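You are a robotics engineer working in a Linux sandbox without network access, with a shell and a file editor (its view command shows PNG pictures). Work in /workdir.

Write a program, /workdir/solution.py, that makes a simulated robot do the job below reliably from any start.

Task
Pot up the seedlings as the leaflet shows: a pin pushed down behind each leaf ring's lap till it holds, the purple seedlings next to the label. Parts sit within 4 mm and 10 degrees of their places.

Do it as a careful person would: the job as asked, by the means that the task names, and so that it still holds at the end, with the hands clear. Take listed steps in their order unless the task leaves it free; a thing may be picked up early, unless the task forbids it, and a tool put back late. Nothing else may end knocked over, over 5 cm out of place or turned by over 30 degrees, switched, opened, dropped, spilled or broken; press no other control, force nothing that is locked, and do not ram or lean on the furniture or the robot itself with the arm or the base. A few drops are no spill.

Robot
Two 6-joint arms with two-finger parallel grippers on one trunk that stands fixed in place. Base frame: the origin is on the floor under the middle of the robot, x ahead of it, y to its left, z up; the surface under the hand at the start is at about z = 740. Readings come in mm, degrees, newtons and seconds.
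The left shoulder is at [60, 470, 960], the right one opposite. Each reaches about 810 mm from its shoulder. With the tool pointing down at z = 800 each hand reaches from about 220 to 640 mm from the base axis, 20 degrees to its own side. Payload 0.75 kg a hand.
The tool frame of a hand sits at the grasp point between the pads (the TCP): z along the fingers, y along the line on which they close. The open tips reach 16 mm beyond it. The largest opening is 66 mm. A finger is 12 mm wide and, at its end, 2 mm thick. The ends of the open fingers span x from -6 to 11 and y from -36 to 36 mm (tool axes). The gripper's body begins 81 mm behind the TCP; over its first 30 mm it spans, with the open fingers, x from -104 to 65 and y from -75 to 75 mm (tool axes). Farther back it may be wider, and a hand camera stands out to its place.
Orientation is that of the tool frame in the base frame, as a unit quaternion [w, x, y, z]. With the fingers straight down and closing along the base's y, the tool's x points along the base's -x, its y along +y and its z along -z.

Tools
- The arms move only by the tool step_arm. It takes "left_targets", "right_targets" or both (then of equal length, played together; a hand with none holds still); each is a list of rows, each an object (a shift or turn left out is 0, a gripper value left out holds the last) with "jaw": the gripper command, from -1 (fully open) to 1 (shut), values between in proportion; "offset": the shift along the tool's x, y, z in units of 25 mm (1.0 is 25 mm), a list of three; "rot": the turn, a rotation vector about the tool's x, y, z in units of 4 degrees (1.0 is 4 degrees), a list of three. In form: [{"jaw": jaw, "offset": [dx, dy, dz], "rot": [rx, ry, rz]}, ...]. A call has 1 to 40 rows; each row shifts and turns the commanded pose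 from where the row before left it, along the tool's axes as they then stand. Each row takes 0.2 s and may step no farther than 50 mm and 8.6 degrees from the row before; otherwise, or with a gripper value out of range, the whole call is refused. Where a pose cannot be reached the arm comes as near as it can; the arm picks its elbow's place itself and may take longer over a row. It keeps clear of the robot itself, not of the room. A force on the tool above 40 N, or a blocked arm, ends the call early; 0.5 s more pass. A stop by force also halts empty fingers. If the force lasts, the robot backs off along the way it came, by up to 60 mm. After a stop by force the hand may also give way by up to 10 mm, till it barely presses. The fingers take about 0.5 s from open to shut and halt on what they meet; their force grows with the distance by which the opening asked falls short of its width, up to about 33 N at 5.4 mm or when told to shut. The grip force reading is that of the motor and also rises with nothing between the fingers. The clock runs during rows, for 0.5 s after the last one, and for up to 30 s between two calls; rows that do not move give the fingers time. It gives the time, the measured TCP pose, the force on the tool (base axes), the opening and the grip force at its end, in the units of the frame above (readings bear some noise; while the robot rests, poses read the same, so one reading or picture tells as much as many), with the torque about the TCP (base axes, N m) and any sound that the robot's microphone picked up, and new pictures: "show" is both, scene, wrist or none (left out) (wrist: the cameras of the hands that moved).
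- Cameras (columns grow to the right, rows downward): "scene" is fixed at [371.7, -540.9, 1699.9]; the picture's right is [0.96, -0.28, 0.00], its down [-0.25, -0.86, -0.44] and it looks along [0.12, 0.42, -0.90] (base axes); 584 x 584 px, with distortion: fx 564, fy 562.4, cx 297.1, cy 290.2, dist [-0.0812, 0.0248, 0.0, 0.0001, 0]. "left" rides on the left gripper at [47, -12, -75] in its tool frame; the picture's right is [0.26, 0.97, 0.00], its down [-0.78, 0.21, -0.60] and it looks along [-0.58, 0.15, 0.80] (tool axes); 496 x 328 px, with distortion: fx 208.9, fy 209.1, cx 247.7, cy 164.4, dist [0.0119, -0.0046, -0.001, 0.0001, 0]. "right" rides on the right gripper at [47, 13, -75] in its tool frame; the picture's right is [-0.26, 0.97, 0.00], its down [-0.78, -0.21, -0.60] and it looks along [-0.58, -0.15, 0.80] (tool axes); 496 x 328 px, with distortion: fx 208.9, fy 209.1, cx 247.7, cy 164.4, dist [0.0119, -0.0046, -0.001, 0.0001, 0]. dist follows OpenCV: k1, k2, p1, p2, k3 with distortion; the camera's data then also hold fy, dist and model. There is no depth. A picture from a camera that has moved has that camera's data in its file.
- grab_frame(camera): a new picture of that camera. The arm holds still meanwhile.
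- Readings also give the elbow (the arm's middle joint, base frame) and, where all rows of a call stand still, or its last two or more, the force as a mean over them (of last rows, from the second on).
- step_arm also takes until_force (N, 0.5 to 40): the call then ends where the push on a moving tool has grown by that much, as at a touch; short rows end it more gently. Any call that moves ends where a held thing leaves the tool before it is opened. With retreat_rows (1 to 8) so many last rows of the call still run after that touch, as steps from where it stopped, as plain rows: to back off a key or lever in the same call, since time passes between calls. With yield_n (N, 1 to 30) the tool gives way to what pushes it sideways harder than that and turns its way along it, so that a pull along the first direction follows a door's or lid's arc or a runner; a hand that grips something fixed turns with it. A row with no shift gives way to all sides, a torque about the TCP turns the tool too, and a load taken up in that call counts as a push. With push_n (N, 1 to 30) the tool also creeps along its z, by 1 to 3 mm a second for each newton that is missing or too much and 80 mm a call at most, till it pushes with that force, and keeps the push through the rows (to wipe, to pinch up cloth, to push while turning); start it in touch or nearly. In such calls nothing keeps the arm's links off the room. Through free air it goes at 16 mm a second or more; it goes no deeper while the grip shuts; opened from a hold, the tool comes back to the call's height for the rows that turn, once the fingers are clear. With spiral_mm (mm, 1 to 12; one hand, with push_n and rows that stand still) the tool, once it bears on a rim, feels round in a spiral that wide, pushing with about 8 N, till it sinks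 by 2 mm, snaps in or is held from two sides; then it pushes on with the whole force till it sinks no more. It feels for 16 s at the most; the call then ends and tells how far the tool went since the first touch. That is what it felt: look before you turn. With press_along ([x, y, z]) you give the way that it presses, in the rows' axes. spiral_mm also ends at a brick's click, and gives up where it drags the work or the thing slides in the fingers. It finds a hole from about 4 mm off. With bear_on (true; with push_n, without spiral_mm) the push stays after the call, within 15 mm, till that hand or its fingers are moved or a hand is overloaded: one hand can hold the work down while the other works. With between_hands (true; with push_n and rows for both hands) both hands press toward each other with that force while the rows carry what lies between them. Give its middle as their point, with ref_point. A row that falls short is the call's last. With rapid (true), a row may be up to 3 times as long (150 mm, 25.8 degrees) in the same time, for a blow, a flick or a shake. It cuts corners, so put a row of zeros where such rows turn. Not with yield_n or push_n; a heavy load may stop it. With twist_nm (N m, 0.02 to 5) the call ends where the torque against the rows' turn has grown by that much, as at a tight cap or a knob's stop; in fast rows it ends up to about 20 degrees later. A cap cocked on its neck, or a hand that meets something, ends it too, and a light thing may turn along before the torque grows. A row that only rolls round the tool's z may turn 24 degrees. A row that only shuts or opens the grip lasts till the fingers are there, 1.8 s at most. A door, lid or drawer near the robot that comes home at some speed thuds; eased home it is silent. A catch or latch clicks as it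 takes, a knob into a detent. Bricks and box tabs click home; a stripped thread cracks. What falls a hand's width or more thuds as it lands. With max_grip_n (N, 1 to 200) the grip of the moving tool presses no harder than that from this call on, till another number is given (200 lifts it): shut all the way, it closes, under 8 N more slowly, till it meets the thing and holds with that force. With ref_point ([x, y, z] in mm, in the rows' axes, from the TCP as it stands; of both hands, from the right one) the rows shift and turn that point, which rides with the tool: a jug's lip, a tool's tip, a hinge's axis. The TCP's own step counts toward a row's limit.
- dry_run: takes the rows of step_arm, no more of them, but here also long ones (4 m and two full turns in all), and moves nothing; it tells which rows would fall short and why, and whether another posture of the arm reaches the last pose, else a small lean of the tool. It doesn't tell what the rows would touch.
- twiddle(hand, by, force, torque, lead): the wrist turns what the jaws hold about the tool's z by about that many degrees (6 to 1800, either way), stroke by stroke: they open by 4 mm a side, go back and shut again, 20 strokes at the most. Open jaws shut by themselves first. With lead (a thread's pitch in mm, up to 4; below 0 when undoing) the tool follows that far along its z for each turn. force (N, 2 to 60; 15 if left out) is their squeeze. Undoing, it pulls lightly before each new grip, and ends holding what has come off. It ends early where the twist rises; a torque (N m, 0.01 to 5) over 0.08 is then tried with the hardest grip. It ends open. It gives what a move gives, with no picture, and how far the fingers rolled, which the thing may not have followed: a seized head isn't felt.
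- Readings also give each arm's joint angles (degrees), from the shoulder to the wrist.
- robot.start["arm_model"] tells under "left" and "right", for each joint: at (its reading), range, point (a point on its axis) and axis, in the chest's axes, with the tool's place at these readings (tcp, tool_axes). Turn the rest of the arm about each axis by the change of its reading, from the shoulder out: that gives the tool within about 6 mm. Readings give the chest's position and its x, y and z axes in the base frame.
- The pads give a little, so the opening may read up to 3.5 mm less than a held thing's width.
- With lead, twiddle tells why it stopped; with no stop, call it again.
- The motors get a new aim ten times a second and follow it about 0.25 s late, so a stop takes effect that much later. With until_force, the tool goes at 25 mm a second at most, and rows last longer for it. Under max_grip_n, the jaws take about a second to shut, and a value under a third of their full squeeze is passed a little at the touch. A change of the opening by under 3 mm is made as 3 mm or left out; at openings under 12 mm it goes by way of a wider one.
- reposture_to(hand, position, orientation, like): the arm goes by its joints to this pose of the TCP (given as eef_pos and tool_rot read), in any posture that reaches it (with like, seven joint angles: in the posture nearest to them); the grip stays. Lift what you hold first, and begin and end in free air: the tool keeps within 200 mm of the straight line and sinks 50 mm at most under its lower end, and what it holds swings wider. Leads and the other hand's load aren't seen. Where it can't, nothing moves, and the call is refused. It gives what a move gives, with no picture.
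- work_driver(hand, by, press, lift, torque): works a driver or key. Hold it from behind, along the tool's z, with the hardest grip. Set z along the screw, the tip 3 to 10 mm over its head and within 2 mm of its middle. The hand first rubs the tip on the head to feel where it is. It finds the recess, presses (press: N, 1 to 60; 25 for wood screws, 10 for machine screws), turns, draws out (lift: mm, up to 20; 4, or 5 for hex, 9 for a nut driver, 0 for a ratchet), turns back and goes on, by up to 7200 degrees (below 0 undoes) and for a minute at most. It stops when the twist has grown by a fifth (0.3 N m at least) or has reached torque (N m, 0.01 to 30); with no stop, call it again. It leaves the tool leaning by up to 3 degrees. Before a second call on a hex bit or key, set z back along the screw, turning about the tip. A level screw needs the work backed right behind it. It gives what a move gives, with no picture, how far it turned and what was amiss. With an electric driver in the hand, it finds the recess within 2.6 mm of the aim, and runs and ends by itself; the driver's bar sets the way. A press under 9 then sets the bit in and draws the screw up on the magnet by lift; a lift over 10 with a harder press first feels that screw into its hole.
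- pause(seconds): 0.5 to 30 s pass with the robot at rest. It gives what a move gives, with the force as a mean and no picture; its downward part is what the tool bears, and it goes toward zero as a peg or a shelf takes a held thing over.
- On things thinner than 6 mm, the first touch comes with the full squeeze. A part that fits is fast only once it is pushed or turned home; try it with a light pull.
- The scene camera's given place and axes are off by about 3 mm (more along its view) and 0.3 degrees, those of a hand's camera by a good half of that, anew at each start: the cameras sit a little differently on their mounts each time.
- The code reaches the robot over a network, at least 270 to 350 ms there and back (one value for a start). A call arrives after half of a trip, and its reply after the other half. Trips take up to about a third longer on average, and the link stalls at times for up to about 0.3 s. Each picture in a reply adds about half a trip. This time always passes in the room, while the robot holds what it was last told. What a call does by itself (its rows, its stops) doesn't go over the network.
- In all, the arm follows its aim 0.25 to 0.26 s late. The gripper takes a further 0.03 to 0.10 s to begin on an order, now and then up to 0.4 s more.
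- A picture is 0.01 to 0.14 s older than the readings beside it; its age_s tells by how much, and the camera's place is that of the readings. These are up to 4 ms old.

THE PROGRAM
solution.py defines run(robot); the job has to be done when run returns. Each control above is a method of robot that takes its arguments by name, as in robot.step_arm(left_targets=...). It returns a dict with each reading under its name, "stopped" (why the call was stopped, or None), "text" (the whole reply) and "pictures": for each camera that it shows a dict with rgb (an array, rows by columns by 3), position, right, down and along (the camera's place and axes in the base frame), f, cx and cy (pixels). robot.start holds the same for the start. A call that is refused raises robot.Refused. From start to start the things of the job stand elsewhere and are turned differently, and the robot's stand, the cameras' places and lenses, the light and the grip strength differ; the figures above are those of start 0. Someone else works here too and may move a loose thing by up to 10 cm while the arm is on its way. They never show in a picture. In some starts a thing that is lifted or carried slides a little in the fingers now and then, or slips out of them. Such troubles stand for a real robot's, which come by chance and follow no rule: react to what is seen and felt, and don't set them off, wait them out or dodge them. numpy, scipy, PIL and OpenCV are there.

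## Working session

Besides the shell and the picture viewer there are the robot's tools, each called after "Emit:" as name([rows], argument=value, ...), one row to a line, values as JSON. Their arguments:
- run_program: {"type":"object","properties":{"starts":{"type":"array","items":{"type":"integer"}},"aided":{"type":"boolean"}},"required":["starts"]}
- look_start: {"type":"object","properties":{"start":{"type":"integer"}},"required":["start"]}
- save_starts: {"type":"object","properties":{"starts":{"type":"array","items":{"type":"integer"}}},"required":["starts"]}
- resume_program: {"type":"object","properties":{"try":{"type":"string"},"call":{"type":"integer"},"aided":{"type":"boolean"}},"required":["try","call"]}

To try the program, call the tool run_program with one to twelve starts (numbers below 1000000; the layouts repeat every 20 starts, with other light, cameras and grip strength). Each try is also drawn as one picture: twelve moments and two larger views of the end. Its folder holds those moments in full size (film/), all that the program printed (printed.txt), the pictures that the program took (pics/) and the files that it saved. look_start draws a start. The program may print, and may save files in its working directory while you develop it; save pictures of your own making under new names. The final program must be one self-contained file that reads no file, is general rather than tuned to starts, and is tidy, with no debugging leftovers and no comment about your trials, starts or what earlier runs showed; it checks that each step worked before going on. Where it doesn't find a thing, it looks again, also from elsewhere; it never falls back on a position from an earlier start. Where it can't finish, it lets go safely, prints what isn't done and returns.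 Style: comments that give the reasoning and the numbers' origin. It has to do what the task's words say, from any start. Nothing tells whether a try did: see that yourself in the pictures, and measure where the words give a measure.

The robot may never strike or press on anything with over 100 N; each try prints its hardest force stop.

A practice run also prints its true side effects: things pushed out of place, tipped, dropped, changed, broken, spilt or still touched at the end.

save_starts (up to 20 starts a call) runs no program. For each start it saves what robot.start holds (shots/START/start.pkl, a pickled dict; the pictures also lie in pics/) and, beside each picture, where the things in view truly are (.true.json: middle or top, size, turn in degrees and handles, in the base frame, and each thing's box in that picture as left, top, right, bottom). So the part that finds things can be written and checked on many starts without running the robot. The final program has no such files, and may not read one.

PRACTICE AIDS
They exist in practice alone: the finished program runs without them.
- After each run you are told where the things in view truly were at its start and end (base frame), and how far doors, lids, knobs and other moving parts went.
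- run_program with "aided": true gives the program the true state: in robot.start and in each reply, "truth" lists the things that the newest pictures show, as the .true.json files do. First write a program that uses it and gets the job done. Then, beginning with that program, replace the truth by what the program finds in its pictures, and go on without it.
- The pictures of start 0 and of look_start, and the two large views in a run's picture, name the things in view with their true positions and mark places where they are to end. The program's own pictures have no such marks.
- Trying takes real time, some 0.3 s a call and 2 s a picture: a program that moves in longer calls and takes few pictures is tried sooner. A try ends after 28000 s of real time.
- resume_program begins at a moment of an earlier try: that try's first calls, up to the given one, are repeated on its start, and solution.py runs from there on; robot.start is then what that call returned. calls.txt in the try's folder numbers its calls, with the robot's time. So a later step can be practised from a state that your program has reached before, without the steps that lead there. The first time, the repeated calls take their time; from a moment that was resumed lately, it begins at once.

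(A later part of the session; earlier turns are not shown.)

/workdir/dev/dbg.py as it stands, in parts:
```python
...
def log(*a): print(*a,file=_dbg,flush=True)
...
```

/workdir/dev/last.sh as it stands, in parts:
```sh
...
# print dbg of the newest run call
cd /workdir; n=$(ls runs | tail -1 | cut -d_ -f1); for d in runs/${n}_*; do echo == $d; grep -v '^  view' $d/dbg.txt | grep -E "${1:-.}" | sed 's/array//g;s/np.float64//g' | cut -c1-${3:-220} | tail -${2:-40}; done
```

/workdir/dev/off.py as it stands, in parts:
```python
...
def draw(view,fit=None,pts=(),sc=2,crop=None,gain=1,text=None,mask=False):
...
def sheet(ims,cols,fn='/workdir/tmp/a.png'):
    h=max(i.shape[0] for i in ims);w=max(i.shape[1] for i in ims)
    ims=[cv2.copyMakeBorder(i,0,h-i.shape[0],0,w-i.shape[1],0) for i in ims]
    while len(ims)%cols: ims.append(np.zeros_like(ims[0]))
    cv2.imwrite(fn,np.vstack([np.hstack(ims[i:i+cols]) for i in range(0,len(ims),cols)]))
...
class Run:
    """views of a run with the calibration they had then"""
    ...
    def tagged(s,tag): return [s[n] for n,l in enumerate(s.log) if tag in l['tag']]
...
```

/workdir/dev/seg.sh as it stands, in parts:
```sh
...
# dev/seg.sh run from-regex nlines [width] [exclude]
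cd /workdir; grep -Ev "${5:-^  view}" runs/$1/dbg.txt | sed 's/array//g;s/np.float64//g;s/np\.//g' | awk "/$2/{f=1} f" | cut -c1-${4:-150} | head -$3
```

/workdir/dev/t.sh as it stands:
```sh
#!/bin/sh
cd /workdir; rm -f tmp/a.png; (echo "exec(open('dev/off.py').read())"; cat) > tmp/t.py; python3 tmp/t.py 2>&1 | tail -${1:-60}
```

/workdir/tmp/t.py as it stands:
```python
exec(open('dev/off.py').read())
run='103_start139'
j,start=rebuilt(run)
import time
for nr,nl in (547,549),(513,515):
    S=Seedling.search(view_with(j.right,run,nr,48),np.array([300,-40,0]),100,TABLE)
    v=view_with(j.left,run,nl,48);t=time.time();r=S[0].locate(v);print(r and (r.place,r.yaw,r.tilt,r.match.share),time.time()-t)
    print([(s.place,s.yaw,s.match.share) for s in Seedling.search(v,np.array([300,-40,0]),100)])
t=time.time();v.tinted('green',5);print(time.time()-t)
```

Emit:
run_program(starts=[140,141,142,143,144,145], aided=true)

```text
start 140: the program ran to its end; ended at 2557 s after 874 calls; force stops 0; side effects: none; picture: runs/108_start140/film.png
truly, at the start (base frame, mm): black potting tray middle [503.0, -23.0, 757.0], turned -97.0 degrees; rolled leaf ring middle [374.0, 390.0, 765.0], turned -78.0 degrees; green plug seedling middle [385.0, -238.0, 789.0], turned -86.0 degrees; rolled leaf ring middle [370.0, 314.0, 765.0], turned -133.0 degrees; green plug seedling middle [505.0, -309.0, 789.0], turned -86.0 degrees; rolled leaf ring middle [458.0, 384.0, 765.0], turned -33.0 degrees; green plug seedling middle [397.0, -397.0, 789.0], turned -86.0 degrees; rolled leaf ring middle [452.0, 308.0, 765.0], turned -88.0 degrees; purple plug seedling middle [499.0, -229.0, 789.0], turned -86.0 degrees; rolled leaf ring middle [539.0, 382.0, 765.0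], turned -113.0 degrees; purple plug seedling middle [391.0, -318.0, 789.0], turned -86.0 degrees; rolled leaf ring middle [535.0, 302.0, 765.0], turned -58.0 degrees; purple plug seedling middle [516.0, -405.0, 789.0], turned 121.0 degrees; yellow row label middle [594.0, -282.0, 789.0], turned -86.0 degrees; parts board middle [475.0, -311.0, 754.0], turned -86.0 degrees
truly, at the end (base frame, mm): black potting tray middle [429.0, 80.0, 757.0], turned -179.0 degrees; rolled leaf ring middle [429.0, 127.0, 771.0], turned -179.0 degrees; green plug seedling middle [385.0, -238.0, 789.0], turned -86.0 degrees; rolled leaf ring middle [358.0, 125.0, 771.0], turned -177.0 degrees; green plug seedling middle [505.0, -309.0, 789.0], turned -86.0 degrees; rolled leaf ring middle [430.0, 57.0, 771.0], turned -175.0 degrees; green plug seedling middle [397.0, -397.0, 789.0], turned -86.0 degrees; rolled leaf ring middle [359.0, 56.0, 771.0], turned -178.0 degrees; purple plug seedling middle [499.0, -229.0, 789.0], turned -86.0 degrees; rolled leaf ring middle [499.0, 59.0, 771.0], turned -177.0 degrees; purple plug seedling middle [391.0, -318.0, 789.0], turned -86.0 degrees; rolled leaf ring middle [501.0, 130.0, 773.0], turned 175.0 degrees; purple plug seedling middle [516.0, -405.0, 789.0], turned 121.0 degrees; yellow row label middle [594.0, -282.0, 789.0], turned -86.0 degrees; palm rib pin middle [499.0, 78.0, 786.0], turned -125.0 degrees; palm rib pin middle [495.0, 126.0, 755.0], turned -168.0 degrees
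ring 3: the ring is no longer in the hand
ring 3: the ring can't be taken to its place as it is held
ring 5: the ring is no longer in the hand
ring 6: the ring sits 5.2 mm and 12 degrees off
ring 6: the ring is no longer where it was
pin 5: the ring sits 2.4 mm and 9 degrees off
ring 5: the ring is no longer where it was
ring 5: the ring sits 1.6 mm and 0 degrees off
pin 6: no pin is found
pin 6: no pin is found
pin 6: no pin is found
pin 6: no pin is found
pin 6: no pin is found
pin 6: the pin is not seen clearly in the hand

start 141: the program ran to its end; ended at 1027 s after 291 calls; force stops 0; side effects: none; picture: runs/108_start141/film.png
truly, at the start (base frame, mm): black potting tray middle [475.0, 45.0, 757.0], turned -79.0 degrees; rolled leaf ring middle [313.0, 424.0, 765.0], turned -78.0 degrees; green plug seedling middle [352.0, -185.0, 789.0], turned -90.0 degrees; rolled leaf ring middle [309.0, 348.0, 765.0], turned -133.0 degrees; green plug seedling middle [468.0, -264.0, 789.0], turned -90.0 degrees; rolled leaf ring middle [397.0, 418.0, 765.0], turned -33.0 degrees; green plug seedling middle [354.0, -345.0, 789.0], turned -90.0 degrees; rolled leaf ring middle [392.0, 342.0, 765.0], turned -88.0 degrees; purple plug seedling middle [467.0, -184.0, 789.0], turned -90.0 degrees; rolled leaf ring middle [479.0, 417.0, 765.0], turned -113.0 degrees; purple plug seedling middle [353.0, -265.0, 789.0], turned -90.0 degrees; rolled leaf ring middle [475.0, 337.0, 765.0], turned -58.0 degrees; purple plug seedling middle [469.0, -344.0, 789.0], turned -90.0 degrees; yellow row label middle [559.0, -243.0, 789.0], turned -90.0 degrees; palm rib pin middle [308.0, 269.0, 768.0], turned 177.0 degrees; palm rib pin middle [352.0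, 267.0, 768.0], turned 177.0 degrees
truly, at the end (base frame, mm): black potting tray middle [388.0, 71.0, 757.0], turned -178.0 degrees; rolled leaf ring middle [459.0, 50.0, 771.0], turned -178.0 degrees; green plug seedling middle [352.0, -185.0, 789.0], turned -90.0 degrees; green plug seedling middle [468.0, -264.0, 789.0], turned -90.0 degrees; rolled leaf ring middle [320.0, 45.0, 771.0], turned -178.0 degrees; green plug seedling middle [354.0, -345.0, 789.0], turned -90.0 degrees; rolled leaf ring middle [387.0, 119.0, 771.0], turned -177.0 degrees; purple plug seedling middle [467.0, -184.0, 789.0], turned -90.0 degrees; rolled leaf ring middle [544.0, 167.0, 757.0], turned 99.0 degrees; purple plug seedling middle [353.0, -265.0, 789.0], turned -90.0 degrees; rolled leaf ring middle [389.0, 48.0, 771.0], turned -178.0 degrees; purple plug seedling middle [469.0, -344.0, 789.0], turned -90.0 degrees; yellow row label middle [559.0, -243.0, 789.0], turned -90.0 degrees; palm rib pin middle [308.0, 269.0, 768.0], turned 177.0 degrees; palm rib pin middle [352.0, 267.0, 768.0], turned 177.0 degrees; palm rib pin middle [396.0, 265.0, 768.0], turned 177.0 degrees
ring 1: the ring is no longer in the hand
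ring 3: the ring is no longer in the hand
ring 6: no ring is seen
ring 6: no ring is seen
ring 6: no ring is seen
ring 6: no ring is seen
ring 6: no ring is seen
ring 6: no ring is seen

start 142: the program ran to its end; ended at 856 s after 232 calls; force stops 0; side effects: none; picture: runs/108_start142/film.png
truly, at the start (base frame, mm): black potting tray middle [452.0, 42.0, 757.0], turned -115.0 degrees; rolled leaf ring middle [317.0, 441.0, 765.0], turned -75.0 degrees; green plug seedling middle [349.0, -185.0, 789.0], turned -88.0 degrees; rolled leaf ring middle [318.0, 366.0, 765.0], turned -130.0 degrees; green plug seedling middle [466.0, -261.0, 789.0], turned -88.0 degrees; rolled leaf ring middle [401.0, 440.0, 765.0], turned -30.0 degrees; green plug seedling middle [339.0, -335.0, 789.0], turned 109.0 degrees; rolled leaf ring middle [400.0, 364.0, 765.0], turned -85.0 degrees; purple plug seedling middle [464.0, -181.0, 789.0], turned -88.0 degrees; rolled leaf ring middle [483.0, 443.0, 765.0], turned -110.0 degrees; purple plug seedling middle [351.0, -265.0, 789.0], turned -88.0 degrees; rolled leaf ring middle [484.0, 362.0, 765.0], turned -55.0 degrees; purple plug seedling middle [469.0, -341.0, 789.0], turned -88.0 degrees; yellow row label middle [557.0, -239.0, 789.0], turned -88.0 degrees; palm rib pin middle [320.0, 287.0, 768.0], turned 180.0 degrees; palm rib pin middle [364.0, 287.0, 768.0], turned 180.0 degrees
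truly, at the end (base frame, mm): black potting tray middle [381.0, 64.0, 757.0], turned -180.0 degrees; rolled leaf ring middle [452.0, 41.0, 771.0], turned 179.0 degrees; green plug seedling middle [349.0, -185.0, 789.0], turned -88.0 degrees; rolled leaf ring middle [311.0, 112.0, 771.0], turned 180.0 degrees; green plug seedling middle [466.0, -261.0, 789.0], turned -88.0 degrees; rolled leaf ring middle [538.0, 151.0, 757.0], turned 100.0 degrees; green plug seedling middle [339.0, -335.0, 789.0], turned 109.0 degrees; rolled leaf ring middle [310.0, 41.0, 771.0], turned -180.0 degrees; purple plug seedling middle [464.0, -181.0, 789.0], turned -88.0 degrees; rolled leaf ring middle [585.0, -3.0, 757.0], turned -36.0 degrees; purple plug seedling middle [351.0, -265.0, 789.0], turned -88.0 degrees; rolled leaf ring middle [380.0, 43.0, 771.0], turned 180.0 degrees; purple plug seedling middle [469.0, -341.0, 789.0], turned -88.0 degrees; yellow row label middle [557.0, -239.0, 789.0], turned -88.0 degrees; palm rib pin middle [320.0, 286.0, 768.0], turned 180.0 degrees; palm rib pin middle [364.0, 286.0, 768.0], turned 180.0 degrees
ring 3: the ring is no longer in the hand
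ring 3: the ring is no longer in the hand
ring 5: no ring is seen
ring 5: no ring is seen
ring 5: no ring is seen
ring 5: no ring is seen
ring 5: no ring is seen
ring 5: no ring is seen

start 143: the program ran to its end; ended at 1805 s after 565 calls; force stops 0; side effects: pot ring broken; picture: runs/108_start143/film.png
truly, at the start (base frame, mm): black potting tray middle [438.0, 24.0, 757.0], turned -89.0 degrees; rolled leaf ring middle [322.0, 385.0, 765.0], turned -80.0 degrees; green plug seedling middle [345.0, -215.0, 789.0], turned -90.0 degrees; rolled leaf ring middle [316.0, 309.0, 765.0], turned -135.0 degrees; green plug seedling middle [460.0, -295.0, 789.0], turned -90.0 degrees; rolled leaf ring middle [406.0, 376.0, 765.0], turned -35.0 degrees; green plug seedling middle [345.0, -375.0, 789.0], turned -90.0 degrees; rolled leaf ring middle [398.0, 300.0, 765.0], turned -90.0 degrees; purple plug seedling middle [460.0, -215.0, 789.0], turned -90.0 degrees; rolled leaf ring middle [487.0, 372.0, 765.0], turned -115.0 degrees; purple plug seedling middle [351.0, -280.0, 789.0], turned 151.0 degrees; rolled leaf ring middle [481.0, 291.0, 765.0], turned -60.0 degrees; purple plug seedling middle [460.0, -375.0, 789.0], turned -90.0 degrees; yellow row label middle [551.0, -275.0, 789.0], turned -90.0 degrees; palm rib pin middle [311.0, 230.0, 768.0], turned 175.0 degrees; palm rib pin middle [355.0, 226.0, 768.0], turned 175.0 degrees
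truly, at the end (base frame, mm): black potting tray middle [381.0, 55.0, 757.0], turned -180.0 degrees; rolled leaf ring middle [310.0, 103.0, 771.0], turned -177.0 degrees; green plug seedling middle [345.0, -215.0, 789.0], turned -90.0 degrees; rolled leaf ring middle [380.0, 103.0, 771.0], turned -176.0 degrees; green plug seedling middle [460.0, -295.0, 789.0], turned -90.0 degrees; rolled leaf ring middle [311.0, 32.0, 771.0], turned -177.0 degrees; green plug seedling middle [345.0, -375.0, 789.0], turned -90.0 degrees; rolled leaf ring middle [351.0, 381.0, 765.0], turned 112.0 degrees; purple plug seedling middle [460.0, -215.0, 789.0], turned -90.0 degrees; rolled leaf ring middle [450.0, 33.0, 771.0], turned -179.0 degrees; purple plug seedling middle [351.0, -280.0, 789.0], turned 151.0 degrees; rolled leaf ring middle [382.0, 32.0, 771.0], turned 178.0 degrees; purple plug seedling middle [460.0, -375.0, 789.0], turned -90.0 degrees; yellow row label middle [551.0, -275.0, 789.0], turned -90.0 degrees; palm rib pin middle [383.0, 50.0, 786.0], turned -138.0 degrees; palm rib pin middle [547.0, 198.0, 749.0], turned -163.0 degrees
ring 1: the ring is no longer in the hand
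ring 4: the ring is no longer in the hand
ring 6: no ring is seen
ring 6: the ring sits 11.4 mm and 22 degrees off
ring 6: the ring sits 10.5 mm and 22 degrees off
ring 6: the ring is no longer where it was
ring 6: the ring sits 11.2 mm and 23 degrees off
pin 6: the ring sits 11.5 mm and 22 degrees off
ring 6: the ring is no longer where it was

start 144: the program ran to its end; ended at 1161 s after 438 calls; force stops 0; side effects: none; picture: runs/108_start144/film.png
truly, at the start (base frame, mm): black potting tray middle [436.0, 53.0, 757.0], turned -99.0 degrees; rolled leaf ring middle [341.0, 435.0, 765.0], turned -81.0 degrees; green plug seedling middle [316.0, -167.0, 789.0], turned -86.0 degrees; rolled leaf ring middle [334.0, 360.0, 765.0], turned -136.0 degrees; green plug seedling middle [436.0, -239.0, 789.0], turned -86.0 degrees; rolled leaf ring middle [425.0, 426.0, 765.0], turned -36.0 degrees; green plug seedling middle [327.0, -326.0, 789.0], turned -86.0 degrees; rolled leaf ring middle [416.0, 350.0, 765.0], turned -91.0 degrees; purple plug seedling middle [431.0, -159.0, 789.0], turned -86.0 degrees; rolled leaf ring middle [507.0, 421.0, 765.0], turned -116.0 degrees; purple plug seedling middle [321.0, -247.0, 789.0], turned -86.0 degrees; rolled leaf ring middle [499.0, 341.0, 765.0], turned -61.0 degrees; purple plug seedling middle [441.0, -336.0, 789.0], turned 143.0 degrees; yellow row label middle [525.0, -213.0, 789.0], turned -86.0 degrees; parts board middle [406.0, -241.0, 754.0], turned -86.0 degrees; seed cloth middle [626.0, -451.0, 764.0], its own corners [[527.0, -431.0, 754.0], [601.0, -459.0, 741.0], [719.0, -468.0, 741.0], [619.0, -410.0, 778.0]], 14% lying open
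truly, at the end (base frame, mm): black potting tray middle [387.0, 70.0, 757.0], turned -178.0 degrees; rolled leaf ring middle [457.0, 49.0, 771.0], turned -177.0 degrees; green plug seedling middle [316.0, -167.0, 789.0], turned -86.0 degrees; rolled leaf ring middle [385.0, 116.0, 771.0], turned -178.0 degrees; green plug seedling middle [436.0, -239.0, 789.0], turned -86.0 degrees; rolled leaf ring middle [317.0, 44.0, 771.0], turned -177.0 degrees; green plug seedling middle [327.0, -326.0, 789.0], turned -86.0 degrees; rolled leaf ring middle [455.0, 118.0, 771.0], turned -179.0 degrees; purple plug seedling middle [431.0, -159.0, 789.0], turned -86.0 degrees; rolled leaf ring middle [314.0, 115.0, 771.0], turned -175.0 degrees; purple plug seedling middle [321.0, -247.0, 789.0], turned -86.0 degrees; rolled leaf ring middle [387.0, 46.0, 771.0], turned -178.0 degrees; purple plug seedling middle [441.0, -336.0, 789.0], turned 143.0 degrees; yellow row label middle [525.0, -213.0, 789.0], turned -86.0 degrees; palm rib pin middle [456.0, 67.0, 786.0], turned -158.0 degrees; palm rib pin middle [454.0, 136.0, 787.0], turned -160.0 degrees
ring 1: the ring is no longer in the hand
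ring 2: the fingers have missed the ring
ring 2: the ring is no longer where it was
ring 6: the ring is no longer in the hand

start 145: the program ran to its end; ended at 807 s after 204 calls; force stops 0; side effects: none; picture: runs/108_start145/film.png
truly, at the start (base frame, mm): black potting tray middle [521.0, 111.0, 757.0], turned -88.0 degrees; rolled leaf ring middle [385.0, 466.0, 765.0], turned -75.0 degrees; green plug seedling middle [413.0, -126.0, 789.0], turned -97.0 degrees; rolled leaf ring middle [385.0, 391.0, 765.0], turned -130.0 degrees; green plug seedling middle [518.0, -218.0, 789.0], turned -97.0 degrees; rolled leaf ring middle [469.0, 464.0, 765.0], turned -30.0 degrees; green plug seedling middle [395.0, -304.0, 789.0], turned 26.0 degrees; rolled leaf ring middle [468.0, 388.0, 765.0], turned -85.0 degrees; purple plug seedling middle [527.0, -139.0, 789.0], turned -97.0 degrees; rolled leaf ring middle [551.0, 467.0, 765.0], turned -110.0 degrees; purple plug seedling middle [404.0, -205.0, 789.0], turned -97.0 degrees; rolled leaf ring middle [551.0, 386.0, 765.0], turned -55.0 degrees; purple plug seedling middle [509.0, -298.0, 789.0], turned -97.0 degrees; yellow row label middle [611.0, -209.0, 789.0], turned -97.0 degrees; parts board middle [488.0, -215.0, 754.0], turned -97.0 degrees; seed cloth middle [676.0, -401.0, 764.0], its own corners [[577.0, -381.0, 754.0], [651.0, -409.0, 741.0], [769.0, -418.0, 741.0], [669.0, -360.0, 778.0]], 14% lying open
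truly, at the end (base frame, mm): black potting tray middle [435.0, 108.0, 757.0], turned -179.0 degrees; rolled leaf ring middle [342.0, 248.0, 757.0], turned -38.0 degrees; green plug seedling middle [413.0, -126.0, 789.0], turned -97.0 degrees; rolled leaf ring middle [364.0, 156.0, 771.0], turned -179.0 degrees; green plug seedling middle [518.0, -218.0, 789.0], turned -97.0 degrees; rolled leaf ring middle [436.0, 86.0, 771.0], turned -180.0 degrees; green plug seedling middle [395.0, -304.0, 789.0], turned 26.0 degrees; rolled leaf ring middle [365.0, 86.0, 771.0], turned -179.0 degrees; purple plug seedling middle [527.0, -139.0, 789.0], turned -97.0 degrees; rolled leaf ring middle [427.0, 259.0, 762.0], turned 158.0 degrees; purple plug seedling middle [404.0, -205.0, 789.0], turned -97.0 degrees; rolled leaf ring middle [507.0, 86.0, 771.0], turned -179.0 degrees; yellow row label middle [611.0, -209.0, 789.0], turned -97.0 degrees; palm rib pin middle [387.0, 311.0, 768.0], turned 180.0 degrees; palm rib pin middle [475.0, 311.0, 768.0], turned 180.0 degrees; palm rib pin middle [519.0, 311.0, 768.0], turned 180.0 degrees
ring 4: the ring is no longer in the hand
ring 4: the ring is no longer in the hand
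ring 5: the ring is no longer where it was
ring 5: the ring is no longer where it was
ring 5: the ring is no longer where it was
ring 5: the ring is no longer where it was
ring 5: the ring is no longer where it was
ring 5: the ring is no longer where it was
```

```bash
cd /workdir; F='view\|bear\|trim\|jaws\|ease\|track_tray\|nudge\|SOUND'; for s in 141 142 145; do echo "=== $s"; grep -v "$F" runs/108_start$s/dbg.txt | awk '/## ring [45]/{c++} c>=1' | head -$([ $s = 141 ] && echo 22 || echo 14) | cut -c1-200 | sed 's/np.float64//g; s/array//g; s/\.0\([],]\)/\1/g'; done
```

```text
=== 141
## ring 4 t=439
see_board <<run_path>.Body object at 0x7fd8bcb037d0>
fit (([392., 184., 767.]), (([392.2, 182.5, 761.1]), 'axis', -18, 'tilt 90.3'), [([393, 183, 757], -16, 90), ([544, 167, 757], 9, 90)])
see_patch ('FallenRing', (([392.2, 182.5, 761.1]), 72.8, 90.3))
 STOP left stopped in row 5 (left hand): the held thing left the tool; the commanded pose is now the  [392.84 182.57 772.15] 35.0 2.3
   rings [([395, 183, 758], -106, 90)]
   rings [([345, 410, 765], -77, 0)]
   rings [([345, 410, 765], -77, 0)]
move_fallen (([339.47, 409.4 , 776.24]), [([544, 167, 757], 9, 90)])
see_patch ('Ring', (([346.7, 408.7, 784.9]), -77.8, 0.8))
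stand_ring_up ((([346.7, 408.7, 784.9]), -77.8, 0.8), ([345, 410, 765], -77, 0))
find ('ring', None, (([346.7, 408.7, 784.9]), -77.8, 0.8), 0)
take ('ring', 'at', (([346.6, 408.2, 785.2]), -77.8, 0.0), 'true', ([344, 410, 765], -76, 0), 'lean 0', 'w', 1.6)
carry (([  3.5, -17.6,   8.8]), ([ 0.7,  0.5, -0.6]), 'sh 0.95', 'w', 1.6)
carry (([  3.6, -17.5,   8.6]), ([ 0.8, -0.1, -0.1]), 'sh 0.92', 'w', 1.6)
check ('ring', 4, (([  0.7, -45.7, 789.5]), 0.9, 1.1), 'true', ([387, 119, 771], -177, 0), 'tray', [([388, 71, 757], -178.0)])
## ring 5 t=618
see_board <<run_path>.Body object at 0x7fd8bcb12e70>
stand_ring_up TROUBLE no ring is seen
find TROUBLE no ring is seen
FAILED ring 5 no ring is seen
## ring 5 t=664
=== 142
## ring 4 t=435
see_board <<run_path>.Body object at 0x7f10289bbcb0>
stand_ring_up TROUBLE no ring is seen
find TROUBLE no ring is seen
FAILED ring 4 no ring is seen
## ring 4 t=480
clear_tray [([538, 151, 757], 90), ([585, -3, 757], 90)]
see_board <<run_path>.Body object at 0x7f1028938b90>
stand_ring_up TROUBLE no ring is seen
find TROUBLE no ring is seen
FAILED ring 4 no ring is seen
## ring 4 t=561
clear_tray [([538, 151, 757], 90), ([585, -3, 757], 90)]
see_board <<run_path>.Body object at 0x7f1028997a70>
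=== 145
## ring 4 t=438
find ('ring', None, (([336.6, 244.6, 774. ]), 0, 1.4), 1)
take TROUBLE the ring is no longer where it was
FAILED ring 4 the ring is no longer where it was
## ring 4 t=503
clear_tray [([342, 248, 757], 180), ([427, 259, 762], 164)]
find ('ring', None, (([426.6, 252. , 774. ]), 0, 0.3), 1)
take TROUBLE the ring is no longer where it was
FAILED ring 4 the ring is no longer where it was
## ring 4 t=554
clear_tray [([342, 248, 757], 180), ([427, 259, 762], 164)]
find ('ring', None, (([343.1, 240.9, 774. ]), 0, 0.5), 1)
take TROUBLE the ring is no longer where it was
FAILED ring 4 the ring is no longer where it was
```

```bash
cd /workdir; cat > dev/lg.sh <<'E'
#!/bin/sh
# lg.sh RUN from-pattern nlines [extra filter]
grep -v "  view\|bear\|trim\|jaws\|ease\|track_tray\|nudge\|SOUND\|see_board\|${4:-zzzz}" /workdir/runs/$1/dbg.txt | awk "/$2/{c++} c>=1" | sed "s/np.float64//g; s/array//g; s/\.0\([],)]\)/\1/g; s/['(),]//g; s/  */ /g; s/tray \[\[.*//; s/the commanded pose is now the//" | cut -c1-150 | head -$3
E
chmod +x dev/lg.sh; dev/lg.sh 108_start140 '## ring 2' 200 'find ring' | grep -v "^see_ring\|^press\|^carry \[ *[0-9.]* -1[78]" | awk '/## pin 0/{s=1} /## pin 4/{s=0} !s' | head -62; echo; dev/lg.sh 108_start143 '## ring 5' 36
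```

```text
## ring 2 t=247
find ring None [533.4 300.5 786.2] -59.1 1.7 2
take ring at [535.4 299.5 784.1] -58.6 0 true [536 302 765] -55 1 lean 10 w 1.6
DROPPING at row 13 of 31
carry TROUBLE the ring is no longer in the hand
FAILED ring 2 the ring is no longer in the hand
## ring 2 t=272
clear_
find ring None [540.7 377.9 785.5] 0 0.4 1
take ring at [540. 378. 784.3] -114.2 0 true [541 382 765] -110 1 lean 10 w 1.6
carry [ 3.1 -15.9 6.3] [-1.8 -9.5 -7.3] sh 0.86 w 1.6
carry TROUBLE the ring cant be taken to its place as it is held
FAILED ring 2 the ring cant be taken to its place as it is held
## ring 2 t=347
clear_
find ring None [540. 378. 784.3] -114.2 0 1
take ring at [538. 372.4 784.4] -118.3 0 true [538 376 765] -116 0 lean 10 w 1.6
check ring 2 [-69.5 24.7 789.2] 0.3 0.4 true [499 60 771] -179 0 
## ring 3 t=417
find ring None [369.1 311.4 785. ] -134.5 1.2 2
take ring at [370. 310.5 785.1] -134.4 0 true [371 314 765] -131 0 lean 0 w 1.6
check ring 3 [ 71.1 -44.9 790.1] -0.2 1 true [358 127 771] -180 0 
## ring 4 t=476
find ring None [374.1 388.6 786.9] -79.9 1.6 1
take ring at [374.6 388.2 785.2] -78.9 0 true [374 390 765] -75 0 lean 0 w 1.6
DROPPING at row 14 of 29
carry TROUBLE the ring is no longer in the hand
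FAILED ring 4 the ring is no longer in the hand
## ring 4 t=502
clear_
find ring None [428.9 269.9 783.9] -121.9 1.4 1
take ring at [428.9 270. 784.5] -123.9 0 true [428 275 765] -125 0 lean 0 w 1.6
check ring 4 [ 2. -44. 789.4] 0.7 0.6 true [427 127 771] -179 0 
## ring 5 t=578
fit [518. 191. 767.] [516.7 191.5 766.2] axis 13 tilt 97.6 [[518 200 765] 19 90]
see_patch FallenRing [516.7 191.5 766.2] -106.6 97.6
 STOP left stopped in row 7 left hand: the held thing left the tool;  [516.67 191.89 775.8 ] 31.3 19.7
 rings [[517 196 765] -91 90]
 rings [[411 381 765] -143 0]
 rings [[411 381 765] -143 0]
move_fallen [400.12 377.86 776.22] []
see_patch Ring [410.4 375.8 782.6] -142.7 1.4
stand_ring_up [410.4 375.8 782.6] -142.7 1.4 [411 381 765] -143 0
find ring None [410.4 375.8 782.6] -142.7 1.4 0
take ring at [411.9 375.9 780.4] -143.7 0 true [413 381 765] -140 1 lean 0 w 1.6
check TROUBLE the ring sits 5.2 mm and 12 degrees off
FAILED ring 5 the ring sits 5.2 mm and 12 degrees off
## ring 5 t=768
fit [497. 120. 767.] [497.6 124.8 773.1] axis -17 tilt 6.3 []
see_patch FallenRing [497.6 124.8 773.1] 0.1 6.3
 STOP left stopped in row 5 left hand: the held thing left the tool;  [497.27 123.4 782.25] 34.4 2.3
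 rings [[498 130 773] -167 5]
 rings [[411 403 765] 150 0]
 rings [[411 403 765] 150 0]
move_fallen [411.91 375.91 771.87] []
clear_tray []
find ring None [500.4 125.9 787.2] -168.1 7.1 1
take TROUBLE the ring is no longer where it was
FAILED ring 5 the ring is no longer where it was
## ring 5 t=877
clear_tray []
find ring None [410.1 398.8 783.1] 150.6 0.7 1

## ring 5 t=564
fit [409. 313. 767.] [410.5 314. 765.4] axis 79 tilt 88.9 [[412 310 765] 78 90]
see_patch FallenRing [410.5 314. 765.4] -10.6 88.9
 rings [[413 309 765] 170 90]
 rings []
 rings []
move_fallen [348.45 376.77 774.92] [[413 309 765] 80 90]
fit [401. 318. 767.] [411.2 311.9 765.8] axis 81 tilt 91.1 [[413 309 765] 80 90]
see_patch FallenRing [411.2 311.9 765.8] -9 91.1
 rings [[414 309 765] 171 90]
 rings [[360 371 765] -151 0]
 rings [[360 371 765] -151 0]
move_fallen [348.45 376.77 774.92] []
fit [358. 372. 767.] None []
see_patch NoneType None
stand_ring_up TROUBLE no ring is seen
find TROUBLE no ring is seen
FAILED ring 5 no ring is seen
## ring 5 t=760
clear_tray []
find ring None [359.8 374.2 782.8] -0 0.1 1
take ring at [360.6 371.2 782.5] -152.1 0 true [362 369 765] -142 1 lean 0 w 1.9
carry [ 1.3 -17.5 11.6] [10.1 0.4 -9.7] sh 0.97 w 1.9
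carry [ 1.5 -17.4 11.4] [-0.2 -0.1 0. ] sh 1.00 w 1.9
check TROUBLE the ring sits 11.4 mm and 22 degrees off
FAILED ring 5 the ring sits 11.4 mm and 22 degrees off
## ring 5 t=890
see_patch Ring [448.8 104.3 784.1] -178.1 2.7
clear_tray []
find ring None [448.8 104.3 784.1] -178.1 2.7 1
take ring at [449.6 106.7 787.7] 179.9 0 true [449 107 772] -178 2 lean 0 w 1.9
carry [ 0.5 -15.2 13. ] [ 8.8 -5.6 -3.3] sh 1.00 w 1.9
carry [ -0. -16. 14.] [-2.6 6.6 0.3] sh 0.97 w 1.9
check TROUBLE the ring sits 10.5 mm and 22 degrees off
FAILED ring 5 the ring sits 10.5 mm and 22 degrees off
## ring 5 t=1018
```

View /workdir/runs/108_start142/film.png

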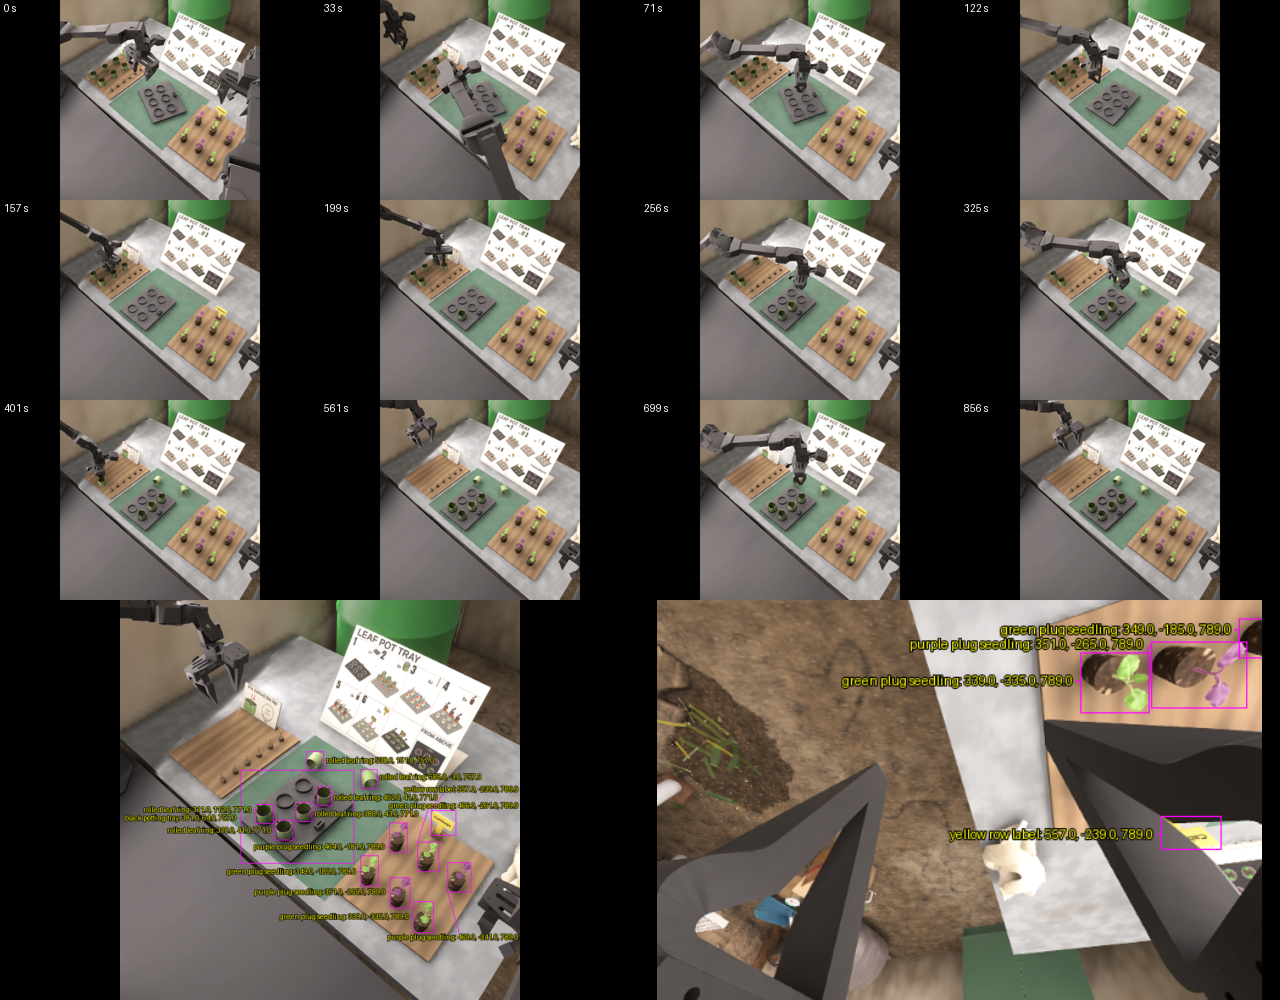

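```bash
cd /workdir; for s in 140 141 143; do echo == $s; grep "jaws 3\|STOP\|   rings" runs/108_start$s/dbg.txt | sed 's/the commanded pose is now the//; s/ (left hand)//' | cut -c1-150 | head -11; done; grep -h "jaws 34" runs/0[89]*/dbg.txt runs/10[0-7]*/dbg.txt | cut -c1-70; grep -h -A3 "jaws 34" runs/0[89]*/dbg.txt runs/10[0-7]*/dbg.txt | grep STOP | sed 's/.*now the//'; dev/t.sh <<'E'
ims=[]
for st in 140,143:
    R=Run(f'108_start{st}')
    for v in R.tagged('_jaws')[:{140:3,143:6}[st]]: ims.append(draw(v,sc=1.5,crop=(140,20,360,200),text=f'{st} {v.n} w{v.width}'))
R=Run('108_start143');v=R.tagged('carry')[-1];n=R.tagged('_jaws')[5].n
for v in [v for v in R.tagged('take')+R.tagged('carry') if v.n>n][:1]: ims.append(draw(v,sc=1.5,crop=(140,20,360,200),text=f'{v.n} w{v.width}'))
sheet(ims,5)
E
```

```text
== 140
 STOP left stopped in row 7: the held thing left the tool;   [516.67 191.89 775.8 ] 31.3 19.7
  jaws 34.8 -> 35.0 1.9 at [518. 191. 776.] lean 24
   rings [([517.0, 196.0, 765.0], -91.0, 90)]
  jaws 38.5 -> 38.8 0.0 at [410. 375. 780.] lean 45
   rings [([411.0, 381.0, 765.0], -143.0, 0)]
   rings [([411.0, 381.0, 765.0], -143.0, 0)]
 STOP left stopped in row 5: the held thing left the tool;   [497.27 123.4  782.25] 34.4 2.3
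  jaws 34.8 -> 34.1 1.9 at [497. 123. 782.] lean 24
   rings [([498.0, 130.0, 773.0], -167.0, 5)]
  jaws 38.5 -> 38.1 0.1 at [412. 374. 781.] lean 0
   rings [([411.0, 403.0, 765.0], 150.0, 0)]
== 141
 STOP left stopped in row 5: the held thing left the tool;   [392.84 182.57 772.15] 35.0 2.3
  jaws 34.8 -> 35.0 0.7 at [393. 183. 772.] lean 24
   rings [([395.0, 183.0, 758.0], -106.0, 90)]
  jaws 38.5 -> 38.0 0.0 at [350. 408. 781.] lean 45
   rings [([345.0, 410.0, 765.0], -77.0, 0)]
   rings [([345.0, 410.0, 765.0], -77.0, 0)]
== 143
 STOP left stopped in row 7: the held thing left the tool;   [345.24  71.36 779.27] 35.5 1.8
  jaws 34.8 -> 35.1 1.8 at [345.  71. 780.] lean 24
   rings [([344.0, 67.0, 772.0], -80.0, 90)]
  jaws 38.5 -> 38.9 0.1 at [399. 301. 784.] lean 0
   rings [([407.0, 310.0, 766.0], 168.0, 90)]
   rings [([412.0, 310.0, 765.0], 168.0, 90)]
  jaws 34.8 -> 35.9 0.0 at [411. 313. 774.] lean 24
   rings [([413.0, 309.0, 765.0], 170.0, 90)]
  jaws 38.5 -> 38.9 0.1 at [358. 375. 778.] lean 45
   rings []
   rings []
  jaws 34.8 -> 35.0 1.2 at [352. 417. 775.] lean 1
  jaws 34.8 -> 35.0 1.5 at [332. 167. 768.] lean 0
  jaws 34.8 -> 35.0 1.3 at [378. 367. 775.] lean 0
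  jaws 34.8 -> 35.0 1.4 at [434. 360. 775.] lean 0
  jaws 34.8 -> 35.0 1.4 at [473. 267. 775.] lean 0
  jaws 34.8 -> 34.9 1.5 at [374. 515. 776.] lean 0
  jaws 34.8 -> 34.9 0.9 at [463. 219. 767.] lean 0
  jaws 34.8 -> 34.9 1.1 at [306. 238. 768.] lean 0
  jaws 34.8 -> 35.3 0.6 at [367. 370. 776.] lean 0
  jaws 34.8 -> 35.3 1.1 at [382. 360. 776.] lean 0
  jaws 34.8 -> 34.8 0.8 at [292. 377. 779.] lean 0
  jaws 34.8 -> 33.5 2.7 at [319. 639. 767.] lean 0
  jaws 34.8 -> 34.9 1.0 at [469. 190. 768.] lean 24
  jaws 34.8 -> 35.3 1.2 at [359. 466. 773.] lean 10
  jaws 34.8 -> 34.9 0.0 at [362. 459. 779.] lean 14
  jaws 34.8 -> 34.2 1.7 at [331. 446. 776.] lean 10
  jaws 34.8 -> 34.6 1.8 at [370. 464. 774.] lean 12
  jaws 34.8 -> 34.9 0.1 at [361. 461. 776.] lean 14
  jaws 34.8 -> 34.9 0.1 at [240. 440. 771.] lean 0
  jaws 34.8 -> 34.9 0.1 at [331. 244. 769.] lean 24
  jaws 34.8 -> 35.0 2.1 at [407. 393. 774.] lean 0
  jaws 34.8 -> 35.0 1.7 at [424. 331. 777.] lean 24
  jaws 34.8 -> 34.9 0.7 at [467. 400. 772.] lean 22
  jaws 34.8 -> 34.4 1.3 at [461. 401. 778.] lean 22
  jaws 34.8 -> 35.0 0.7 at [474. 364. 775.] lean 24
  jaws 34.8 -> 35.0 0.1 at [469. 305. 767.] lean 26
  jaws 34.8 -> 34.2 2.2 at [479. 310. 773.] lean 28
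  jaws 34.8 -> 35.0 1.6 at [356. 480. 773.] lean 12
  jaws 34.8 -> 35.0 0.9 at [353. 511. 774.] lean 14
```

View /workdir/tmp/a.png

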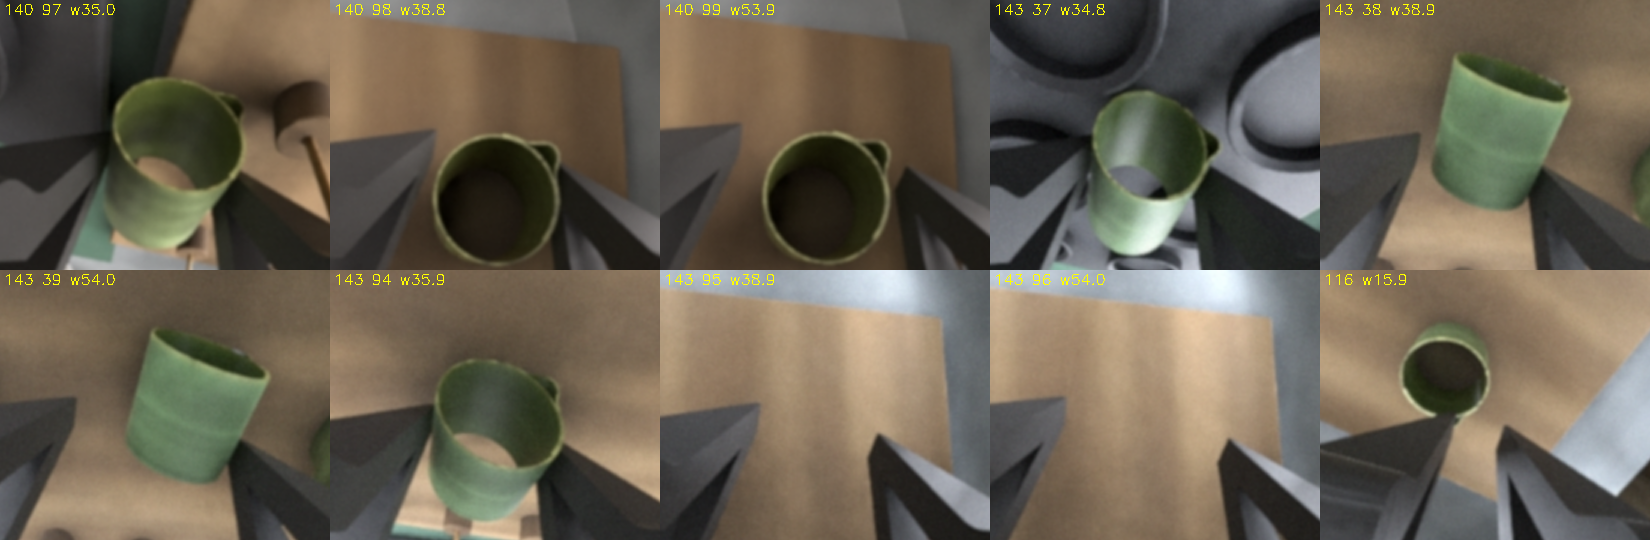

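```bash
cd /workdir; grep "jaws 3\|STOP\|   rings" runs/108_start143/dbg.txt | sed 's/the commanded pose is now the//; s/ (left hand)//' | cut -c1-150 | sed -n 12,16p; grep -h -B1 "jaws 34" runs/0[89]*/dbg.txt runs/10[0-7]*/dbg.txt | grep STOP | sed 's/ STOP left stopped in//; s/(left.*now the//' | tr '\n' ';'; echo; grep -l "jaws 3[0-3]" runs/*/dbg.txt | tail -4; dev/t.sh <<'E'
ims=[]
R=Run('108_start143')
for v in R.tagged('_jaws')[6:9]: ims.append(draw(v,sc=1.5,crop=(140,20,360,200),text=f'{v.n} w{v.width}'))
n=R.tagged('_jaws')[6].n
for k in range(n-4,n): ims.append(draw(R[k],sc=3,crop=(195,40,305,130),text=k))
R=Run('108_start140');n=R.tagged('_jaws')[2].n
for v in [v for v in R.tagged('carry')+R.tagged('let_go') if v.n>n+3][:1]+[v for v in R.tagged('let_go') if v.n>n+3][:1]+[v for v in R.tagged('examine') if v.n>n+3][:1]: ims.append(draw(v,sc=1.5,crop=(140,20,360,200),text=f'140 {v.n} w{v.width}'))
sheet(ims,5)
E
```

```text
  jaws 34.8 -> 32.9 1.1 at [411. 312. 775.] lean 24
   rings [([414.0, 309.0, 765.0], 171.0, 90)]
  jaws 38.5 -> 38.1 0.2 at [356. 375. 778.] lean 45
   rings [([360.0, 371.0, 765.0], -151.0, 0)]
   rings [([360.0, 371.0, 765.0], -151.0, 0)]
 row 5   [354.88 417.23 774.99] 35.0 1.8; row 6   [332.38 166.76 767.71] 35.3 2.2; row 5   [377.38 367.35 774.23] 35.0 1.7; row 5   [434.58 359.79 774.88] 35.1 2.1; row 7   [474.44 266.52 775.16] 35.0 0.9; row 4   [373.19 516.14 775.55] 34.9 1.6; row 5   [463.81 218.57 767.33] 34.9 1.7; row 7   [305.7  237.38 767.72] 34.6 0.5; row 6   [368.7  369.06 776.23] 34.6 0.7; row 5   [381.61 360.15 775.61] 34.9 0.1; row 4   [292.81 376.3  778.99] 35.0 1.5; row 6   [319.91 638.57 767.06] 33.5 2.9; row 7   [469.35 189.32 767.95] 34.9 1.5; row 5   [358.59 466.02 772.82] 35.6 0.1; row 5   [362.32 456.52 778.75] 33.1 3.9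; row 4   [330.49 445.73 776.25] 34.2 1.4; row 4   [369.59 463.67 773.64] 34.6 2.2; row 3   [358.92 461.73 774.62] 35.3 1.0; row 1   [239.68 439.93 771.11] 35.3 1.2; row 4   [331.93 243.92 769.08] 33.1 3.9; row 5   [406.89 392.6  774.47] 35.0 1.8; row 5   [424.91 331.95 777.14] 35.1 2.1; row 5   [467.23 399.94 772.31] 35.8 0.0; row 4   [460.81 400.54 777.27] 34.4 1.7; row 5   [476.32 364.86 774.58] 35.0 1.0; row 5   [469.54 303.94 766.36] 35.8 0.1; row 6   [478.68 309.87 772.56] 34.2 1.9; row 1   [355.64 480.06 772.63] 35.0 2.0; row 4   [353.01 510.32 773.73] 34.7 0.1;
```

View /workdir/tmp/a.png

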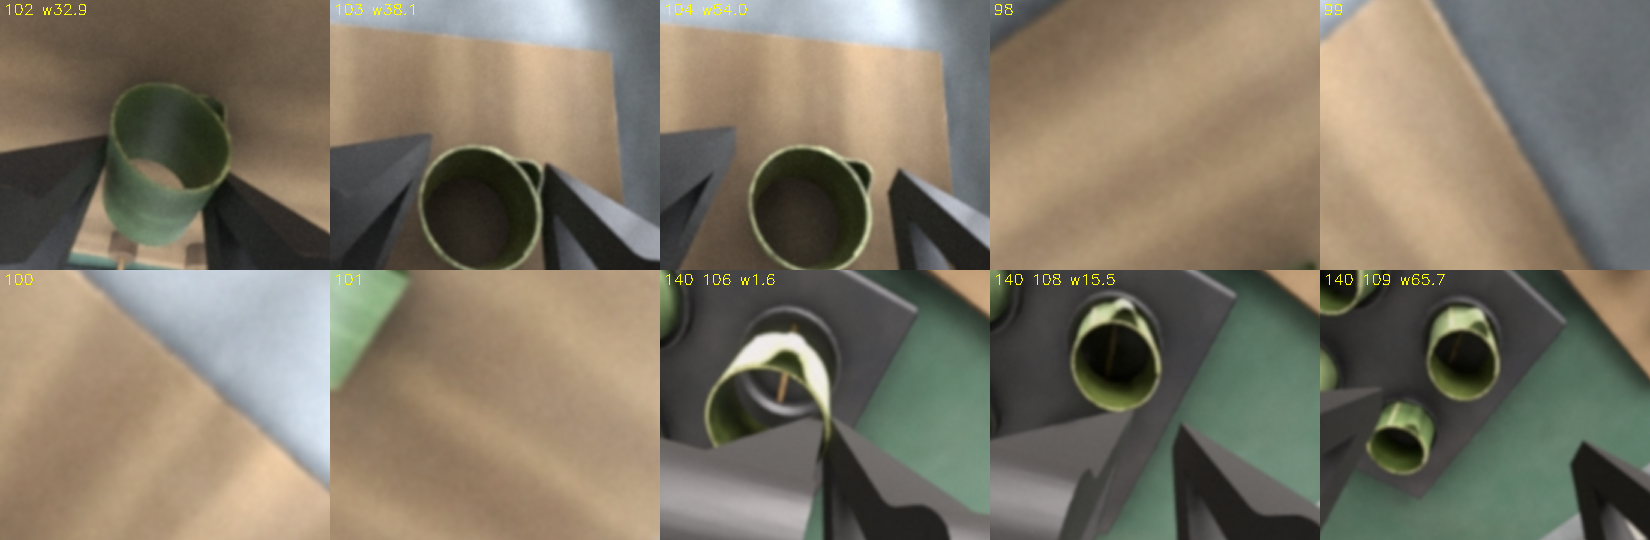

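```bash
cd /workdir; dev/t.sh <<'E'
R=Run('108_start140');last=None
for n in range(20,108):
    l=R.log[n];p=[(t['centre'],t['tilt']) for t in l['reply']['truth'] if 'pin' in t['name'] and (t['centre'][2]!=768 or t['tilt']>8)]
    if p and p!=last: print(n,l['tag'],p);last=p
for n in (92,93,94,96,97): print(n,[(t['name'][-4:],t['centre'],t['tilt']) for t in R.log[n]['reply']['truth'] if 'pin' in t['name'] or 'board' in t['name']])
E
```

```text
34 _follow/carry/hover [([497.0, 126.0, 756.0], 92)]
64 _follow/let_go/seat_ring [([497.0, 126.0, 756.0], 91)]
92 [(' pin', [368.0, 235.0, 768.0], 2), (' pin', [411.0, 233.0, 768.0], 2)]
93 [(' pin', [498.0, 229.0, 768.0], 7), (' pin', [497.0, 126.0, 756.0], 91)]
94 [(' pin', [411.0, 233.0, 768.0], 2), (' pin', [455.0, 230.0, 768.0], 2), (' pin', [498.0, 229.0, 768.0], 7)]
96 [(' pin', [411.0, 233.0, 768.0], 2), (' pin', [455.0, 230.0, 768.0], 2)]
97 [(' pin', [455.0, 230.0, 768.0], 2), (' pin', [497.0, 229.0, 768.0], 7), (' pin', [497.0, 126.0, 756.0], 91)]
```

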